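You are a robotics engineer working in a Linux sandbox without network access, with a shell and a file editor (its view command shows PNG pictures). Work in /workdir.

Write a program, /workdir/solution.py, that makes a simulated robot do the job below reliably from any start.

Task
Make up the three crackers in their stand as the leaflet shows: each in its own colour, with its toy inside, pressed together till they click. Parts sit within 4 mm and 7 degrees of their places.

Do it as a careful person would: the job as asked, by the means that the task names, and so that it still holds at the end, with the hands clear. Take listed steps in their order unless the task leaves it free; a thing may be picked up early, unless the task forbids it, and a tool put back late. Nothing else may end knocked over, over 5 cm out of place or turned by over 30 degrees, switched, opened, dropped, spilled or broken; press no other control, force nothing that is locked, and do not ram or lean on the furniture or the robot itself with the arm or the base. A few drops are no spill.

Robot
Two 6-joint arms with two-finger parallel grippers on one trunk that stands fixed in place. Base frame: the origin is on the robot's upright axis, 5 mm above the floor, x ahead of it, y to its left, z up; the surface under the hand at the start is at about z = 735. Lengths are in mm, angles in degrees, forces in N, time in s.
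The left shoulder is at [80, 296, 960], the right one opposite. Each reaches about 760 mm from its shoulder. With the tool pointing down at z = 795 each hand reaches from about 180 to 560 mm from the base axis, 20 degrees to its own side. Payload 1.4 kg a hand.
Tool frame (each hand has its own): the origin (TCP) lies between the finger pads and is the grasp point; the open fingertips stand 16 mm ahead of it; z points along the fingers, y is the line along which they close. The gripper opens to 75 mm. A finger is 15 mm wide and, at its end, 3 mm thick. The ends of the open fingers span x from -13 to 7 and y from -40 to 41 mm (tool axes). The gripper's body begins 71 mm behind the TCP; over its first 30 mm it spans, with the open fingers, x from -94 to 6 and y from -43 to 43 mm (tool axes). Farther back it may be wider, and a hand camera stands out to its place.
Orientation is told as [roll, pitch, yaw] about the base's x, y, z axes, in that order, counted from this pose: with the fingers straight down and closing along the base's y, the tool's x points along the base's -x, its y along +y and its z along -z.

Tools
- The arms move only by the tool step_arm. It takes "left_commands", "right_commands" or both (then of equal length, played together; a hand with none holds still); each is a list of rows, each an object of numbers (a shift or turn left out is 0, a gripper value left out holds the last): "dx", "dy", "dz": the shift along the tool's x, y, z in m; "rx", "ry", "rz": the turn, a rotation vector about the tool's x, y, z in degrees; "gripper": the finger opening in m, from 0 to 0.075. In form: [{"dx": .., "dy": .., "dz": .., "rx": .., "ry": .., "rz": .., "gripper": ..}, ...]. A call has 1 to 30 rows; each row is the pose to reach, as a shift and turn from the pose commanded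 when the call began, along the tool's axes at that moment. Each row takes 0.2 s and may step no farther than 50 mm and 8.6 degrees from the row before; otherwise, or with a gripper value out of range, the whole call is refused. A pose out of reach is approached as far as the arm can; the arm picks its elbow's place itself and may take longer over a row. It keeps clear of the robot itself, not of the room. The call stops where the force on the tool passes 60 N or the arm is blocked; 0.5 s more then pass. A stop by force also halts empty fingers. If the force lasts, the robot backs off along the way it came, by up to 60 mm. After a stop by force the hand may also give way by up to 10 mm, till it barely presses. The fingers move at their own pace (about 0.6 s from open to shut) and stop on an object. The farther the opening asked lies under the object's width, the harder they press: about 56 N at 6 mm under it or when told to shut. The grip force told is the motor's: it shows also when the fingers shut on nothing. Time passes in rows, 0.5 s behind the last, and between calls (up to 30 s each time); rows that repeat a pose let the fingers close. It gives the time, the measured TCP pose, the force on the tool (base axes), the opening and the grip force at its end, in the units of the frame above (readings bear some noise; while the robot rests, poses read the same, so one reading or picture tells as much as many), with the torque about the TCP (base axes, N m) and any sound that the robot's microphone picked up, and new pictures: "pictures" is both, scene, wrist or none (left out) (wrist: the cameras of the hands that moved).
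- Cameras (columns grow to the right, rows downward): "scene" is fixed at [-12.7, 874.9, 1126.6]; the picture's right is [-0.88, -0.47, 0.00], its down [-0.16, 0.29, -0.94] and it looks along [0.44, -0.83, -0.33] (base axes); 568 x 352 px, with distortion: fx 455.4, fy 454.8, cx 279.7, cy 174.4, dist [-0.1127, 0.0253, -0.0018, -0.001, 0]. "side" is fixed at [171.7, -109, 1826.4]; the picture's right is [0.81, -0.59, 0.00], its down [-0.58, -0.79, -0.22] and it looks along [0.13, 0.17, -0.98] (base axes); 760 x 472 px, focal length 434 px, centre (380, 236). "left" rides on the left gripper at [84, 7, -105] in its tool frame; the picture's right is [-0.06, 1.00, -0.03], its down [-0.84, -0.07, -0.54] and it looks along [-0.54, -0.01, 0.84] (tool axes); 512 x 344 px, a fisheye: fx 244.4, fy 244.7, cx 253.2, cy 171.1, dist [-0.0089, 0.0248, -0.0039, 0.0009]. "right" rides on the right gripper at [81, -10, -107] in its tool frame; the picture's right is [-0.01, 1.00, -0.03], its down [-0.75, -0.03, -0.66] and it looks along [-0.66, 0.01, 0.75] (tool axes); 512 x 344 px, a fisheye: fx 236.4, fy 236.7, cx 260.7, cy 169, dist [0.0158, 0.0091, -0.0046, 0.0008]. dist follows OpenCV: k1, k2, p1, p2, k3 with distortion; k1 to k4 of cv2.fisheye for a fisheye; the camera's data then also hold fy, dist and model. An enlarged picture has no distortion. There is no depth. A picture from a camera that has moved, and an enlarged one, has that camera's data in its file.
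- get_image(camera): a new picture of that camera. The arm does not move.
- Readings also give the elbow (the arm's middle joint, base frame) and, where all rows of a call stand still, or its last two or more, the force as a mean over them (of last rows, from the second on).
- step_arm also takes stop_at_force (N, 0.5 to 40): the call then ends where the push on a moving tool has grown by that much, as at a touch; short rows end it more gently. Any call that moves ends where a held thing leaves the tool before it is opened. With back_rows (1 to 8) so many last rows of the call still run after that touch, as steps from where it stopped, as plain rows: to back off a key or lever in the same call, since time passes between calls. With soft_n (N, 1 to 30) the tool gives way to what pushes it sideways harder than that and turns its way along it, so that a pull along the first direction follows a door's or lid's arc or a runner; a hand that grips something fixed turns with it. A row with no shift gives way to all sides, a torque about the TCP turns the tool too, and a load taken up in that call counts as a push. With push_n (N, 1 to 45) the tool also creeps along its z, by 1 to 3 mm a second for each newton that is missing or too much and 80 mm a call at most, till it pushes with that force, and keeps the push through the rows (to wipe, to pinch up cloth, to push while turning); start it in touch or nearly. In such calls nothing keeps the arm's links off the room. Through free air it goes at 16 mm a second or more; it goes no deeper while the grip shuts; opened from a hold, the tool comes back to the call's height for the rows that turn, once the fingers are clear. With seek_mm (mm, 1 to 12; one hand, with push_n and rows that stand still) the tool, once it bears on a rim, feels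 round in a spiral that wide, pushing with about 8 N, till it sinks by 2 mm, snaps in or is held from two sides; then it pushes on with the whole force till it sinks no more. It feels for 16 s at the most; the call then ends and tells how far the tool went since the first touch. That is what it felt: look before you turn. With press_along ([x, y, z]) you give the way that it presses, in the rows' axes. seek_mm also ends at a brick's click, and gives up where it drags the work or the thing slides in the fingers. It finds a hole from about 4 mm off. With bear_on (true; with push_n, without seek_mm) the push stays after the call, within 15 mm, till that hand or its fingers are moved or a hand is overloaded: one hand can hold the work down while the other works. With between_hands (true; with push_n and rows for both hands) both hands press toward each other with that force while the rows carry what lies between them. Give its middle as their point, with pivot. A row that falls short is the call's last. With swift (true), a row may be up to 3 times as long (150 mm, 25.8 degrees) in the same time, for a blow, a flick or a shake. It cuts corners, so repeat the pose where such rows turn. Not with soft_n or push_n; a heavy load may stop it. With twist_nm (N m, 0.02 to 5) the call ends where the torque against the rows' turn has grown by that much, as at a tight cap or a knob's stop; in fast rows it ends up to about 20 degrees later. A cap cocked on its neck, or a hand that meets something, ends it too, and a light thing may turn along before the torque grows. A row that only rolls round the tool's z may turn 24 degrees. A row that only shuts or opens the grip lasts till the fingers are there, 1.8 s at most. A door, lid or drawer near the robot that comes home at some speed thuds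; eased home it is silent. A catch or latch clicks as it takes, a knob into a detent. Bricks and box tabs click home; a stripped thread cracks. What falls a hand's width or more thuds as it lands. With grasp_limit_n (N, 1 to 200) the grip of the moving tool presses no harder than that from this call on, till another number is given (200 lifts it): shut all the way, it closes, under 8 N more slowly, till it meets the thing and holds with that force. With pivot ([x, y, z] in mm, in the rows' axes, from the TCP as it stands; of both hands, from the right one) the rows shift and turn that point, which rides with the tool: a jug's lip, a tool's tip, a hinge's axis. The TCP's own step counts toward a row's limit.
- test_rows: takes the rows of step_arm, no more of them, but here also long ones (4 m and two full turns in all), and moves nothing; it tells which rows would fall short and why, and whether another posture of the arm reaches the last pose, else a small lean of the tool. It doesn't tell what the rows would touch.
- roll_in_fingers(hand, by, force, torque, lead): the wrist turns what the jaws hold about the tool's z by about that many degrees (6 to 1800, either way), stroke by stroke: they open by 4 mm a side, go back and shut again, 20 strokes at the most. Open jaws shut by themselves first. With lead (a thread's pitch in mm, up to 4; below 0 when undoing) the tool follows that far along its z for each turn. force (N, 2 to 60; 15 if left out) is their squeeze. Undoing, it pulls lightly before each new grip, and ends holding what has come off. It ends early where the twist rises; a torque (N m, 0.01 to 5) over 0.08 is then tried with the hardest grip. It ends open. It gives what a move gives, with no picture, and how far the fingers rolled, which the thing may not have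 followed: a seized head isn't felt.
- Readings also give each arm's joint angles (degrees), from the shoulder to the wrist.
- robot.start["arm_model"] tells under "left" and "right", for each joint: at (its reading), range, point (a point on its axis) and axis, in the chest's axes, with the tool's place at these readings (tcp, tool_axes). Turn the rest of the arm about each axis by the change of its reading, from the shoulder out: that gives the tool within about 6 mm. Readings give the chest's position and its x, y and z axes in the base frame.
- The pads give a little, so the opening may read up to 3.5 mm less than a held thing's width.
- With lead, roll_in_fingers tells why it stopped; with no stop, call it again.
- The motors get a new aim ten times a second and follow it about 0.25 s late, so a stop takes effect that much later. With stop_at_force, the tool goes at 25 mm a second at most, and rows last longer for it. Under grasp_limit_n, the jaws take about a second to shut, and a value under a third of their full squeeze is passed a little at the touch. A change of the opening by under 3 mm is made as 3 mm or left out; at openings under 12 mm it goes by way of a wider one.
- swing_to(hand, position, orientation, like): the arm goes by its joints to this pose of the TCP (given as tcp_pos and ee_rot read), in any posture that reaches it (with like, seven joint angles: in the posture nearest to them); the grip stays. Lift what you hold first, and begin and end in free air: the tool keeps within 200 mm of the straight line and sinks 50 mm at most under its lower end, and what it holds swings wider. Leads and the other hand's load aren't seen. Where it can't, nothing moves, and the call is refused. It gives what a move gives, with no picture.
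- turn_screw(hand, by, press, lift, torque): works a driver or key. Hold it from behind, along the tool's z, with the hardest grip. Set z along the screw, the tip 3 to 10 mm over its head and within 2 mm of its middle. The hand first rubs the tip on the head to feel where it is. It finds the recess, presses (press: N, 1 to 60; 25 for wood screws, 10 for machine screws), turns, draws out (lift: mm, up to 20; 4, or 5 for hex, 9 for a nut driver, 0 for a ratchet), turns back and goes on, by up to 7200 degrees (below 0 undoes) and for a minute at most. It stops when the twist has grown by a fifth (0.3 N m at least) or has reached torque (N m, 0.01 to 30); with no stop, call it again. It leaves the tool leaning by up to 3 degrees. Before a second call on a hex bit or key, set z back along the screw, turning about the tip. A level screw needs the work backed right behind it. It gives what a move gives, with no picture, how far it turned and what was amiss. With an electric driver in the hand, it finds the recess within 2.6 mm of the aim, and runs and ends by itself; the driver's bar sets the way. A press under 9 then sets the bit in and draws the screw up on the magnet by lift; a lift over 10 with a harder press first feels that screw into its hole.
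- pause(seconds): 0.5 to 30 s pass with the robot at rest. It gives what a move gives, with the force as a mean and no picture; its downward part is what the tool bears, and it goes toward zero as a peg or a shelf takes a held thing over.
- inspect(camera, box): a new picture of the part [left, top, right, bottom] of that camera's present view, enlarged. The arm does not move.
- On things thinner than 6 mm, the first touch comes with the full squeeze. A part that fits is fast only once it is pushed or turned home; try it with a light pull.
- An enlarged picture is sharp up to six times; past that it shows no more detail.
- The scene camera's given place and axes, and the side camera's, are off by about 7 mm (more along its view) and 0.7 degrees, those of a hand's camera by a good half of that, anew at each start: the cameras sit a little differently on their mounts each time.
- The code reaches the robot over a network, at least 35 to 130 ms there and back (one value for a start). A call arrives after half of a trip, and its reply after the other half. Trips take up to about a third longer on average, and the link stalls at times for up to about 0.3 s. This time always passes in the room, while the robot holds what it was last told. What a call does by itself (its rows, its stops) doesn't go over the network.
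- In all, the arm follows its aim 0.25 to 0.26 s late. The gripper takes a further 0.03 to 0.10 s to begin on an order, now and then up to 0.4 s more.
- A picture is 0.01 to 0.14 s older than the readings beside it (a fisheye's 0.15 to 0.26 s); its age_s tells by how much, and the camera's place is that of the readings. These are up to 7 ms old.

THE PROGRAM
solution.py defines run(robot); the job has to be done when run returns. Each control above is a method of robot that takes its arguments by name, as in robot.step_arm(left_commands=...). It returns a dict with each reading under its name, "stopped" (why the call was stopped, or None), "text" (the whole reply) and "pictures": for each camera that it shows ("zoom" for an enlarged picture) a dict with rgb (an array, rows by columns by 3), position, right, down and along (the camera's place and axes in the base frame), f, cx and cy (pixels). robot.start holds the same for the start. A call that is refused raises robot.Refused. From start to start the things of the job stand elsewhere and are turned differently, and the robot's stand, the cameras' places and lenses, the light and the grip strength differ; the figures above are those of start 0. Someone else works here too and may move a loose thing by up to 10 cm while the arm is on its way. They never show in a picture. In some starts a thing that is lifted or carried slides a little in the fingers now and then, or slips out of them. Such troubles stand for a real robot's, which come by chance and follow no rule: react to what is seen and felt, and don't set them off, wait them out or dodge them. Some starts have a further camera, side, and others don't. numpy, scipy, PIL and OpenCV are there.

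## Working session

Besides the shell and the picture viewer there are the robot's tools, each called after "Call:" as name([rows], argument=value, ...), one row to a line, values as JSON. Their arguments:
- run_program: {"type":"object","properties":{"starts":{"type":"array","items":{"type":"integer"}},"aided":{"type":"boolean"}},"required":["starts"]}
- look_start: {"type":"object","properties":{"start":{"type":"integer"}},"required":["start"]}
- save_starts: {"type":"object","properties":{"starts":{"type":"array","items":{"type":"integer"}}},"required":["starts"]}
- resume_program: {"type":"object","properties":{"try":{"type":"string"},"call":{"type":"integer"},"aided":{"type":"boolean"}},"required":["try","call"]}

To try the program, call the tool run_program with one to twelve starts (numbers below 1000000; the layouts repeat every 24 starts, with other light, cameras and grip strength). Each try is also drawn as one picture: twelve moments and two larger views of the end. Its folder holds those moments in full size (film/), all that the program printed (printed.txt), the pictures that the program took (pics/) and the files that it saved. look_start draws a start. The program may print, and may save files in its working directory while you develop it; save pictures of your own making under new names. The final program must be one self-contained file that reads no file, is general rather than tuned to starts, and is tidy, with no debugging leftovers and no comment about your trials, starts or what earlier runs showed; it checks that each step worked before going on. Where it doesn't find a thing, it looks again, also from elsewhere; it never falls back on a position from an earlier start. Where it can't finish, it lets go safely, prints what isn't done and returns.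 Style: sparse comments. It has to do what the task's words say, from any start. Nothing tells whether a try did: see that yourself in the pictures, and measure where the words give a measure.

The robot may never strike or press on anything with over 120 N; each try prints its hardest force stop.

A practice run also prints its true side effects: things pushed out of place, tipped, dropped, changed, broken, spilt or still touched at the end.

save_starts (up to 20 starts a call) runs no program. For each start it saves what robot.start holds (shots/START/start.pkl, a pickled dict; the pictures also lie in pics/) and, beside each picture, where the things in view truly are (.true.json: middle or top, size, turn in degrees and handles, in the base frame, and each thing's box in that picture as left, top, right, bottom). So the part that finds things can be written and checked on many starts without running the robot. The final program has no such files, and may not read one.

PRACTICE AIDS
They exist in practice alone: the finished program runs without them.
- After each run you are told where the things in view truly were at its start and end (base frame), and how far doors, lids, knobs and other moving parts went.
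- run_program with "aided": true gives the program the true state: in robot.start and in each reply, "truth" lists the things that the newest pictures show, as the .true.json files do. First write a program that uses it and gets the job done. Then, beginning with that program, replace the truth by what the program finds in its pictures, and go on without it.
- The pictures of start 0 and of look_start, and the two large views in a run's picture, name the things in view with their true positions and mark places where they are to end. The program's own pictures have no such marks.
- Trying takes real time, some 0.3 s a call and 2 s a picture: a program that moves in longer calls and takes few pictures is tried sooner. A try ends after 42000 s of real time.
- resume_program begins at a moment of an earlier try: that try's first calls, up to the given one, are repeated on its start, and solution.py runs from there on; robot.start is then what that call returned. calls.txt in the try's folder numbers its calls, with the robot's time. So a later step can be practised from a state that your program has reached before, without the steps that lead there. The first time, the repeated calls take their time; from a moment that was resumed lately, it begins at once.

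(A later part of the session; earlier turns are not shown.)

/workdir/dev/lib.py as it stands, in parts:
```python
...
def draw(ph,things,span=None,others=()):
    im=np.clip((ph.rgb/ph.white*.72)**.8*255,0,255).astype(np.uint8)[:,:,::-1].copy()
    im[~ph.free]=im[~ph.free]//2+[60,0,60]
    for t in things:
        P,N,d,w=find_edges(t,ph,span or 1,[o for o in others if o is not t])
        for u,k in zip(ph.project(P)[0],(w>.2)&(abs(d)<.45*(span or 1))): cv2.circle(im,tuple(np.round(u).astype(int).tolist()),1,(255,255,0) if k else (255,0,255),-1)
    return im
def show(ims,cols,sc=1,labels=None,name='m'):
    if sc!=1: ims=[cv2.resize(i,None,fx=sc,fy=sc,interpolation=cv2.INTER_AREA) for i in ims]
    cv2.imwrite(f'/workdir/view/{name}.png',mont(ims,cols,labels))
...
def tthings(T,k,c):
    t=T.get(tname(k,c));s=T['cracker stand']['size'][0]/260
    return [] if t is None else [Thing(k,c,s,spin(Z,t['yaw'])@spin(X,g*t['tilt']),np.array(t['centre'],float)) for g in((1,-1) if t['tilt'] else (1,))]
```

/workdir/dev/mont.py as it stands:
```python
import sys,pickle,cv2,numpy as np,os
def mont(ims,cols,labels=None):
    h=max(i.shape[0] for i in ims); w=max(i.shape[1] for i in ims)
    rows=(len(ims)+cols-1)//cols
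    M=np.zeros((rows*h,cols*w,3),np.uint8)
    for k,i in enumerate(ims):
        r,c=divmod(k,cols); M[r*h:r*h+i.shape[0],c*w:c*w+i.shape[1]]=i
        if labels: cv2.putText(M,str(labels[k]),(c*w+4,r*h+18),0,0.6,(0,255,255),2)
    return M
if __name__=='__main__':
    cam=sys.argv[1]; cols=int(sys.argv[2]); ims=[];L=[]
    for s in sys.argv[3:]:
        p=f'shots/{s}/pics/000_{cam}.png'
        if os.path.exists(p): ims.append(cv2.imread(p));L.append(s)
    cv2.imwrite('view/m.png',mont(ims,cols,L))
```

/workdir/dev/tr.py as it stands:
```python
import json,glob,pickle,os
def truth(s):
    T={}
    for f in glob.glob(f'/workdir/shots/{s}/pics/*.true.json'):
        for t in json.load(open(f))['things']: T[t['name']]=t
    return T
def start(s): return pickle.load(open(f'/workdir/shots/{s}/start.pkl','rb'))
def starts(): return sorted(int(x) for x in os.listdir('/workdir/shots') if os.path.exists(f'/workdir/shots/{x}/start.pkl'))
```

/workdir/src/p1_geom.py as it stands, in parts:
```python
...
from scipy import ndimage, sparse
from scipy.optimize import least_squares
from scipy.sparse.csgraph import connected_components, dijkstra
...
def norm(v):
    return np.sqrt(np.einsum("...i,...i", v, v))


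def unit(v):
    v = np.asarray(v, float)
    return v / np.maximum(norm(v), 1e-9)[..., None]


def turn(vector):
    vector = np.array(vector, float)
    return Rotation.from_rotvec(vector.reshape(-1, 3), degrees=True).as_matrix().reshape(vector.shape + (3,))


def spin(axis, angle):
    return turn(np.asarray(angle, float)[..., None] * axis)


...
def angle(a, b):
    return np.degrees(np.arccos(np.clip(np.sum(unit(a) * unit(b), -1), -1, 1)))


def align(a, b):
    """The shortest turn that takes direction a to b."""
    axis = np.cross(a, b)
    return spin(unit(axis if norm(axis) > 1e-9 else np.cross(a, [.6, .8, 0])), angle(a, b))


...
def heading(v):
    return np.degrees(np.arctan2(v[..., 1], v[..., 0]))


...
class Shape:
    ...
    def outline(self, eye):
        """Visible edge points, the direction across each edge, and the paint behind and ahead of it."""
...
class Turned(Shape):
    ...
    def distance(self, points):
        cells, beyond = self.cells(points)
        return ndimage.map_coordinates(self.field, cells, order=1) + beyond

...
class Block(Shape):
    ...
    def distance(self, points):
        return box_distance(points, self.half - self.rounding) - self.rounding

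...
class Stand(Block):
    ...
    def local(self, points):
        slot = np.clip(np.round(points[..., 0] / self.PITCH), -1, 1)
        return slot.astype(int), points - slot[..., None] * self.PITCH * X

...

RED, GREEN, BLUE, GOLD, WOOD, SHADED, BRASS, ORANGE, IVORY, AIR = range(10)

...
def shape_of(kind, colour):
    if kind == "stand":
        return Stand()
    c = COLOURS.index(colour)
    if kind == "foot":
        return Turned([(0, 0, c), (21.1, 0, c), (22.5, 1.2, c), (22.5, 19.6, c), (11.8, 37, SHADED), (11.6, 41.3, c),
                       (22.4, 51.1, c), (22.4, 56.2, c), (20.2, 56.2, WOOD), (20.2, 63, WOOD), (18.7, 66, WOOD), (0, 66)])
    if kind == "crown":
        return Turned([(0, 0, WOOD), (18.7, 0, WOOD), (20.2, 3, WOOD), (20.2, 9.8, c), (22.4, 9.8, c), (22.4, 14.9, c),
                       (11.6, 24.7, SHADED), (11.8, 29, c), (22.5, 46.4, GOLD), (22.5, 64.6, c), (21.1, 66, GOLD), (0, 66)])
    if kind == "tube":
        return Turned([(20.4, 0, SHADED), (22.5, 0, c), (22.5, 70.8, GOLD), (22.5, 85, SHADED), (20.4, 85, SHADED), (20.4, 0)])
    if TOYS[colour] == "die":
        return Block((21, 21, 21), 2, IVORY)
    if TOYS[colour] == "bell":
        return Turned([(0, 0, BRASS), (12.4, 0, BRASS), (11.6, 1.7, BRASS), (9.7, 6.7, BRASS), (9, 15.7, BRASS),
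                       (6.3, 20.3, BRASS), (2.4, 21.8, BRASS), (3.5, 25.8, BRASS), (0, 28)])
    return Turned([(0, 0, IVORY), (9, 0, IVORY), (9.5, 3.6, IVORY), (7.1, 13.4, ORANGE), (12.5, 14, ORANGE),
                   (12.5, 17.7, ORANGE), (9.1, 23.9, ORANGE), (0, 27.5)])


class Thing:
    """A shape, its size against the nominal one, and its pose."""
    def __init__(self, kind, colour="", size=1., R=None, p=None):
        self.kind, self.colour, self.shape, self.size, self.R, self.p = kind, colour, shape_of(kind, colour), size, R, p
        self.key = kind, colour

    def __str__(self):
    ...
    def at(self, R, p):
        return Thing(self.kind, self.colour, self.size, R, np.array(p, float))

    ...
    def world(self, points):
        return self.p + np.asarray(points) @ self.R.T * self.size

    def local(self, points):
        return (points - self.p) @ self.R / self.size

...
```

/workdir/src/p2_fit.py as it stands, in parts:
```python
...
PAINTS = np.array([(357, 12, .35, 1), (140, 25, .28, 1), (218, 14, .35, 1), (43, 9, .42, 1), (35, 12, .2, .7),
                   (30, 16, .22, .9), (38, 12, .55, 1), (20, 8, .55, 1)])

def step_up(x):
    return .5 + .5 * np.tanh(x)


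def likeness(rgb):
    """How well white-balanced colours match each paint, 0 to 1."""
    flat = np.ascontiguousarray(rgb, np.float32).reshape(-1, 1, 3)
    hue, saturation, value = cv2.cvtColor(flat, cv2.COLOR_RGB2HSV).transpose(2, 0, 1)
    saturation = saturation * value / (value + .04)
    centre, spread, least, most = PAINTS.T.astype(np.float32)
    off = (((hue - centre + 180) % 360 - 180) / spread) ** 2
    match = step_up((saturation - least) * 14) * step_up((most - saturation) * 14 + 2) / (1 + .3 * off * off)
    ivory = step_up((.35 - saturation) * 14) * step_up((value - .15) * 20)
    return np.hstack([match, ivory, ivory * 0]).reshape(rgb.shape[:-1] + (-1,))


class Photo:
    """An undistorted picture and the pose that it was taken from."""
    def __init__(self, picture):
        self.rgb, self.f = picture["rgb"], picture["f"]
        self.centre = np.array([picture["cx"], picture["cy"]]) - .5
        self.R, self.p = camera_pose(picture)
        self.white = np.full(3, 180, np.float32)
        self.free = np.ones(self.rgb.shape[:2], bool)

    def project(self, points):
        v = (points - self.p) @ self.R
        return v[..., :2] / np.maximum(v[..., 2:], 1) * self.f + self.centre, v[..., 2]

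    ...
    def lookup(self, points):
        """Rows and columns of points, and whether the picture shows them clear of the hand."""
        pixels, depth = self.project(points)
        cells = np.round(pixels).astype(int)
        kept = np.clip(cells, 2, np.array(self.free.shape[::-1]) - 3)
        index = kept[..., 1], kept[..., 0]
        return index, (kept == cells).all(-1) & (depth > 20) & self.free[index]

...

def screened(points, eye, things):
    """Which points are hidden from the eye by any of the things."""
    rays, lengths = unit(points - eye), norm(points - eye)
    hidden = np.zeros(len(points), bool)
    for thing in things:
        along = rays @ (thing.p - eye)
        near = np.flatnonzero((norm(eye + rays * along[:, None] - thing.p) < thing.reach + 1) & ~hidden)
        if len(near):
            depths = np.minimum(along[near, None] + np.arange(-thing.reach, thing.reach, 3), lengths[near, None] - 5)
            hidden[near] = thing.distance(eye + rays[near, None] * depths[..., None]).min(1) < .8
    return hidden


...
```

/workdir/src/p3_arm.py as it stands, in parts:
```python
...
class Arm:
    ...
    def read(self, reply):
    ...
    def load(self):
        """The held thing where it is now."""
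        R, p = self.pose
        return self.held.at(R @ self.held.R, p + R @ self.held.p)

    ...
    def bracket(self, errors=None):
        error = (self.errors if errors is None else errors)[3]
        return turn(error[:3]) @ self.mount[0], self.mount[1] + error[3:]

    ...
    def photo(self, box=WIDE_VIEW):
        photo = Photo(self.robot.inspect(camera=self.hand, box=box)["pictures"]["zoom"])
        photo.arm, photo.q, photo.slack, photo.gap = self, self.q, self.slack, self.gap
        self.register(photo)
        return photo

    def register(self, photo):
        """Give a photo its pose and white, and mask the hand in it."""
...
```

```bash
cd /workdir/src
python3 - <<'E'
s=open('p2_fit.py').read()
a=s.index("def screened")
s=s[:a]+'''def screened(points, eye, things, balls=()):
    """Which points are hidden from the eye by any of the things or balls."""
    rays, lengths = unit(points - eye), norm(points - eye)
    hidden = np.zeros(len(points), bool)
    if len(balls):
        centres = balls[:, :3] - eye
        along = np.clip(rays @ centres.T, 0, lengths[:, None] - 2)
        hidden = (norm(rays[:, None] * along[..., None] - centres) < balls[:, 3] + 1.5).any(1)
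    for thing in things:
        along = rays @ (thing.p - eye)
        near = np.flatnonzero((norm(eye + rays * along[:, None] - thing.p) < thing.reach + 1) & ~hidden)
        if len(near):
            depths = np.minimum(along[near, None] + np.arange(-thing.reach, thing.reach, 2), lengths[near, None] - 2)
            hidden[near] = thing.distance(eye + rays[near, None] * depths[..., None]).min(1) < .3
    return hidden


def find_edges(thing, photo, span, others):
    """Search across the expected outline. Gives its points and directions, and the best three offsets and strengths."""
    points, across, behind, ahead = thing.shape.outline(thing.local(photo.p))
    points, across = thing.world(points), across @ thing.R.T
    shown = photo.lookup(points)[1] & ~screened(points, photo.p, others, photo.balls)
    points, across, behind, ahead = points[shown], across[shown], behind[shown], ahead[shown]
    if not shown.any():
        return points, across, np.zeros((0, 3)), np.zeros((0, 3))
    pixel = 1 / np.median(norm(photo.project(points + across)[0] - photo.project(points)[0]))
    step = max(.6 * pixel, span / 45)
    offsets = np.arange(-int(span / step) - 6, int(span / step) + 7) * step
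    colours = photo.colours(photo.project(points[:, None] + across[:, None] * offsets[:, None])[0])
    slope = norm(ndimage.gaussian_filter1d(np.sqrt(colours + .01), 1.3, axis=1, order=1))
    match, rows = likeness(ndimage.uniform_filter1d(colours, 3, axis=1)), np.arange(len(points))[:, None]
    a, b = match[rows[:, 0], :, behind], match[rows[:, 0], :, ahead]
    plain = np.where(np.minimum(behind, ahead) <= BLUE, .8, .4 * (np.minimum(behind, ahead) != IVORY))[:, None]
    a, b = np.where(behind[:, None] == AIR, 1 - plain * b, a), np.where(ahead[:, None] == AIR, 1 - plain * a, b)
    low, mid, high = slope[:, 3:-5], slope[:, 4:-4], slope[:, 5:-3]
    strength = (a[:, :-8] + .08) * (b[:, 8:] + .08) * mid ** 2 / (mid ** 2 + .016 ** 2) * (mid >= low) * (mid > high)
    best = np.argsort(-strength)[:, :3]
    low, mid, high = low[rows, best], mid[rows, best], high[rows, best]
    found = offsets[best + 4] + step * np.clip(.5 * (high - low) / (2 * mid - low - high + 1e-9), -.5, .5)
    return points, across, found, np.minimum(strength[rows, best] * 1.5, 1)


def fit(thing, photos, others=(), spans=(8, 4, 1.5), loose=(20,) * 6, axes=np.eye(3), sizing=1e-3, noise=.15):
    """Refine a pose on its edges. loose is the spread allowed along and about the axes, sizing that in per cent of size.
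    The result's support is the share of its visible outline that the photos bear out."""
    thing, moved, rng = thing.at(thing.R, thing.p), np.zeros(7), np.random.default_rng(0)
    basis = block_diag(axes, axes, 1)
    prior = basis @ np.diag(np.r_[loose, sizing] ** -2.) @ basis.T
    for span in spans:
        points, across, found, strength = map(np.concatenate, zip(*(find_edges(thing, p, span, others) for p in photos)))
        if len(points) < 20:
            thing.support = 0.
            break
        arm = points - thing.p
        J = np.c_[across, np.radians(np.cross(arm, across)), (arm * across).sum(1) / 100]

        def solve(weight, offsets):
            return np.linalg.solve((J.T * weight[:, None]) @ J + prior, ((weight * offsets) @ J - prior @ moved)[..., None])[..., 0]

        def match(changes, scale):
            fits = strength / (1 + ((found - (changes @ J.T)[..., None]) / scale) ** 2) ** 1.5
            return fits.max(2), found[np.arange(len(J)), fits.argmax(2)]

        drawn = strength * rng.random((60,) + strength.shape) ** 2
        chosen = rng.random(drawn.shape[:2]) < 12 * strength[:, 0] / (strength[:, 0].sum() + 1e-9)
        chosen[0] = False
        changes = solve(chosen / (span / 4) ** 2, found[np.arange(len(J)), drawn.argmax(2)])
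        changes[0] = 0
        for scale in np.geomspace(max(span / 4, noise), max(span / 14, noise * 1.5), 6):
            weight, offsets = match(changes, scale)
            changes = solve(weight / (3 * scale) ** 2, offsets)
        weight, offsets = match(changes, scale)
        best = (weight.sum(1) - 2 * ((moved + changes) @ prior * (moved + changes)).sum(1)).argmax()
        change = changes[best]
        moved += change
        thing.p, thing.R, thing.size = thing.p + change[:3], turn(change[3:6]) @ thing.R, thing.size * (1 + change[6] / 100)
        thing.support = np.mean(((abs(found - (J @ change)[:, None]) < 3 * noise) & (strength > .2)).any(1))
    return thing
'''
s=s.replace("        self.free = np.ones(self.rgb.shape[:2], bool)\n","        self.free, self.balls = np.ones(self.rgb.shape[:2], bool), ()\n")
s=s.replace('''    centre, spread, least, most = PAINTS.T.astype(np.float32)
    off = (((hue - centre + 180) % 360 - 180) / spread) ** 2
    match = step_up((saturation - least) * 14)''','''    centre, spread, least, most = PAINTS.T.astype(np.float32)
    glare = np.clip((value - .9) * 3, 0, 1)
    off = (((hue - centre + 180) % 360 - 180) / (spread + 12 * glare * (saturation < .3))) ** 2
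    match = step_up((saturation * (1 + glare * (least < .25)) - least) * 14)''')
open('p2_fit.py','w').write(s)
s=open('p1_geom.py').read()
s=s.replace("from scipy.optimize import least_squares","from scipy.linalg import block_diag").replace("        self.key = kind, colour\n","        self.key, self.support = (kind, colour), 0.\n")
s=s.replace("(20.4, 0, SHADED), (22.5, 0, c), (22.5, 70.8, GOLD), (22.5, 85, SHADED),","(20.4, 0, CARD), (22.5, 0, c), (22.5, 70.8, GOLD), (22.5, 85, CARD),").replace("BRASS, ORANGE, IVORY, AIR = range(10)","BRASS, ORANGE, CARD, IVORY, AIR = range(11)")
open('p1_geom.py','w').write(s)
s=open('p2_fit.py').read().replace("(20, 8, .55, 1)])","(20, 8, .55, 1), (32, 16, .18, .9)])");open('p2_fit.py','w').write(s)
E
cd ../dev; sed -i 's/(w>.2)&(abs(d)<.45\*(span or 1)))/((w>.2)\&(abs(d)<.45*(span or 1))).any(1))/' lib.py; cat > t5.py <<'E'
from lib import *
import json,tr,types
def ph(n):
    j=json.load(open(f'/workdir/runs/008_start3/pics/{n}_zoom.json'));j=j.get('camera',j) if isinstance(j.get('camera'),dict) else j;j['rgb']=cv2.imread(f'/workdir/runs/008_start3/pics/{n}_zoom.png')[:,:,::-1];return Photo(j)
arms=pickle.load(open('/tmp/c3.pkl','rb'))[0];a=arms[0];ims=[]
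for n in(142,146,151):
    p=ph(n);p.q=a.q;p.slack=0;p.gap=46.7;a.register(p);p.R,p.p=a.bracket()
    for d,r in((0,0),(4,8),(-5,-8)):
        t=Thing('tube','blue',1.077,spin(Y,r)@align(Z,np.array([.94,0,-.35])),np.array([-11.84+d,0,3.2+d/2]));t0=time.time()
        f=fit(t,[p],spans=(12,6,3,1.5),loose=(8,1,8,1,12,1));print(n,f.p,f.axis,np.round(angle(f.axis,Z),1),'%.2f %.2fs'%(f.support,time.time()-t0))
    ims.append(draw(p,[f]))
show(ims,3)
E
python3 t5.py
```

```text
Traceback (most recent call last):
  File "/workdir/dev/t5.py", line 7, in <module>
    p=ph(n);p.q=a.q;p.slack=0;p.gap=46.7;a.register(p);p.R,p.p=a.bracket()
  File "/workdir/dev/t5.py", line 4, in ph
    j=json.load(open(f'/workdir/runs/008_start3/pics/{n}_zoom.json'));j=j.get('camera',j) if isinstance(j.get('camera'),dict) else j;j['rgb']=cv2.imread(f'/workdir/runs/008_start3/pics/{n}_zoom.png')[:,:,::-1];return Photo(j)
                ~~~~^^^^^^^^^^^^^^^^^^^^^^^^^^^^^^^^^^^^^^^^^^^^^^^^
FileNotFoundError: [Errno 2] No such file or directory: '/workdir/runs/008_start3/pics/142_zoom.json'
```

View /workdir/view/m.png

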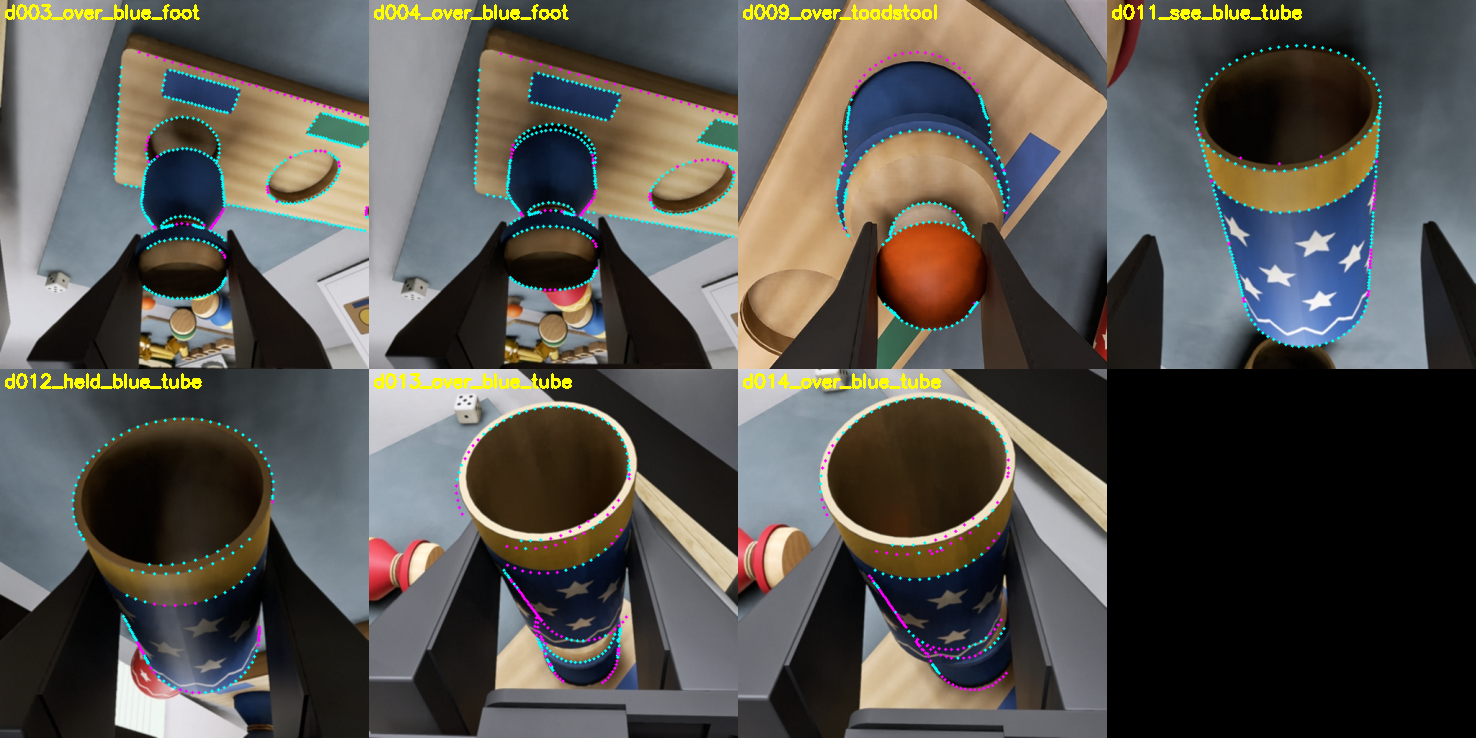

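```bash
cd /workdir; ls runs/008_start3/pics | grep png | tail -8 | tr '\n' ' '; ls runs/008_start3/pics | wc -l
```

```text
148_scene.png 152_zoom.png 153_scene.png 158_zoom.png 164_zoom.png 169_zoom.png 174_zoom.png 194_scene.png 76
```

```bash
cd /workdir/dev; sed -i 's/(142,146,151)/(164,169,174)/; s/show(ims,3)/show(ims,3,.7)/' t5.py; python3 t5.py
```

```text
164 [-11.33  -0.23   3.31] [ 0.93  0.   -0.36] 111.0 0.78 0.09s
164 [-11.33  -0.24   3.32] [ 0.93  0.   -0.36] 111.0 0.79 0.09s
164 [-11.33  -0.23   3.31] [ 0.93  0.   -0.36] 110.9 0.78 0.08s
169 [-11.45  -0.11   4.32] [ 0.93 -0.   -0.36] 111.4 0.64 0.08s
169 [-11.43  -0.13   4.11] [ 0.93 -0.   -0.36] 111.3 0.66 0.08s
169 [-11.29  -0.01   3.11] [ 0.94 -0.   -0.35] 110.7 0.74 0.08s
174 [-11.27  -0.     2.84] [ 0.94 -0.   -0.35] 110.5 0.79 0.08s
174 [-11.27   0.     2.83] [ 0.94 -0.   -0.35] 110.5 0.80 0.08s
174 [-11.28   0.     2.82] [ 0.94 -0.   -0.35] 110.5 0.79 0.08s
```

View /workdir/view/m.png

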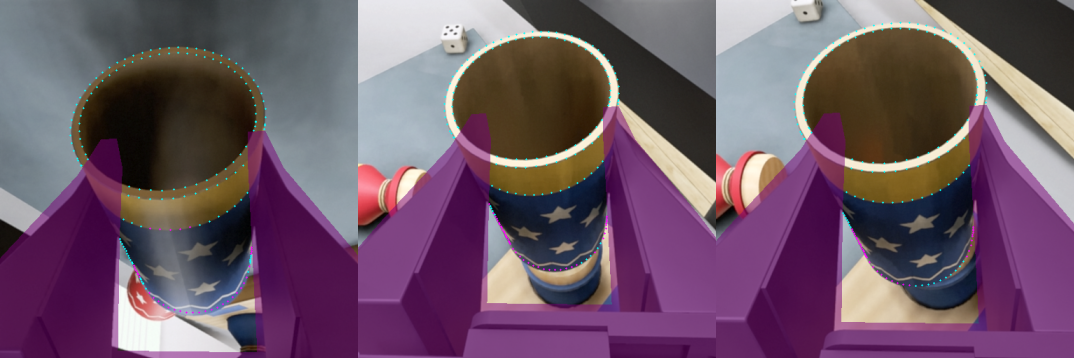

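```bash
cd /workdir/dev; cat > t6.py <<'E'
from lib import *
import tr
A,D,_=pickle.load(open('cal4.pkl','rb'));T=tr.truth(4);t=tthings(T,'toy','red')[0];P=[]
for v in A:
    p=Photo(v['c']);p.R,p.p=v['R'],v['p'];u,d=p.project(t.p)
    if (abs(u-256)<200).all() and p.f/d>2:P.append(p)
print(len(P));f=fit(t,P,spans=(16,8,4,2,1),sizing=3,loose=(20,20,20,.1,.1,20));print(f.p-t.p,f.size/t.size,f.support,heading(f.R[:,0]));ims=[]
for p in P[:6]:
    u,d=p.project(f.p);r=int(22*p.f/d);im=cv2.getRectSubPix(draw(p,[f]),(2*r,2*r),tuple(u));ims.append(cv2.resize(im,(240,240)))
for n,a,b in[(Z,X,Y),(X,Y,Z),(Y,Z,X),(-X,Y,Z),(-Y,Z,X)]:
    p=max(P,key=lambda p:unit(f.local(p.p))@n);g=(np.arange(240)-119.5)/10;pts=f.world(n*10.5+g[None,:,None]*a-g[:,None,None]*b);ims.append(np.clip(p.colours(p.project(pts)[0])[:,:,::-1]*180,0,255).astype(np.uint8))
show(ims,6,1,['']*(len(ims)-5)+['+z (x,y)','+x (y,z)','+y (z,x)','-x (y,z)','-y (z,x)'])
E
python3 t6.py
```

```text
4
[ 0.13  3.8  -4.91] 0.989704334472264 0.8458333333333333 172.114683785147
```

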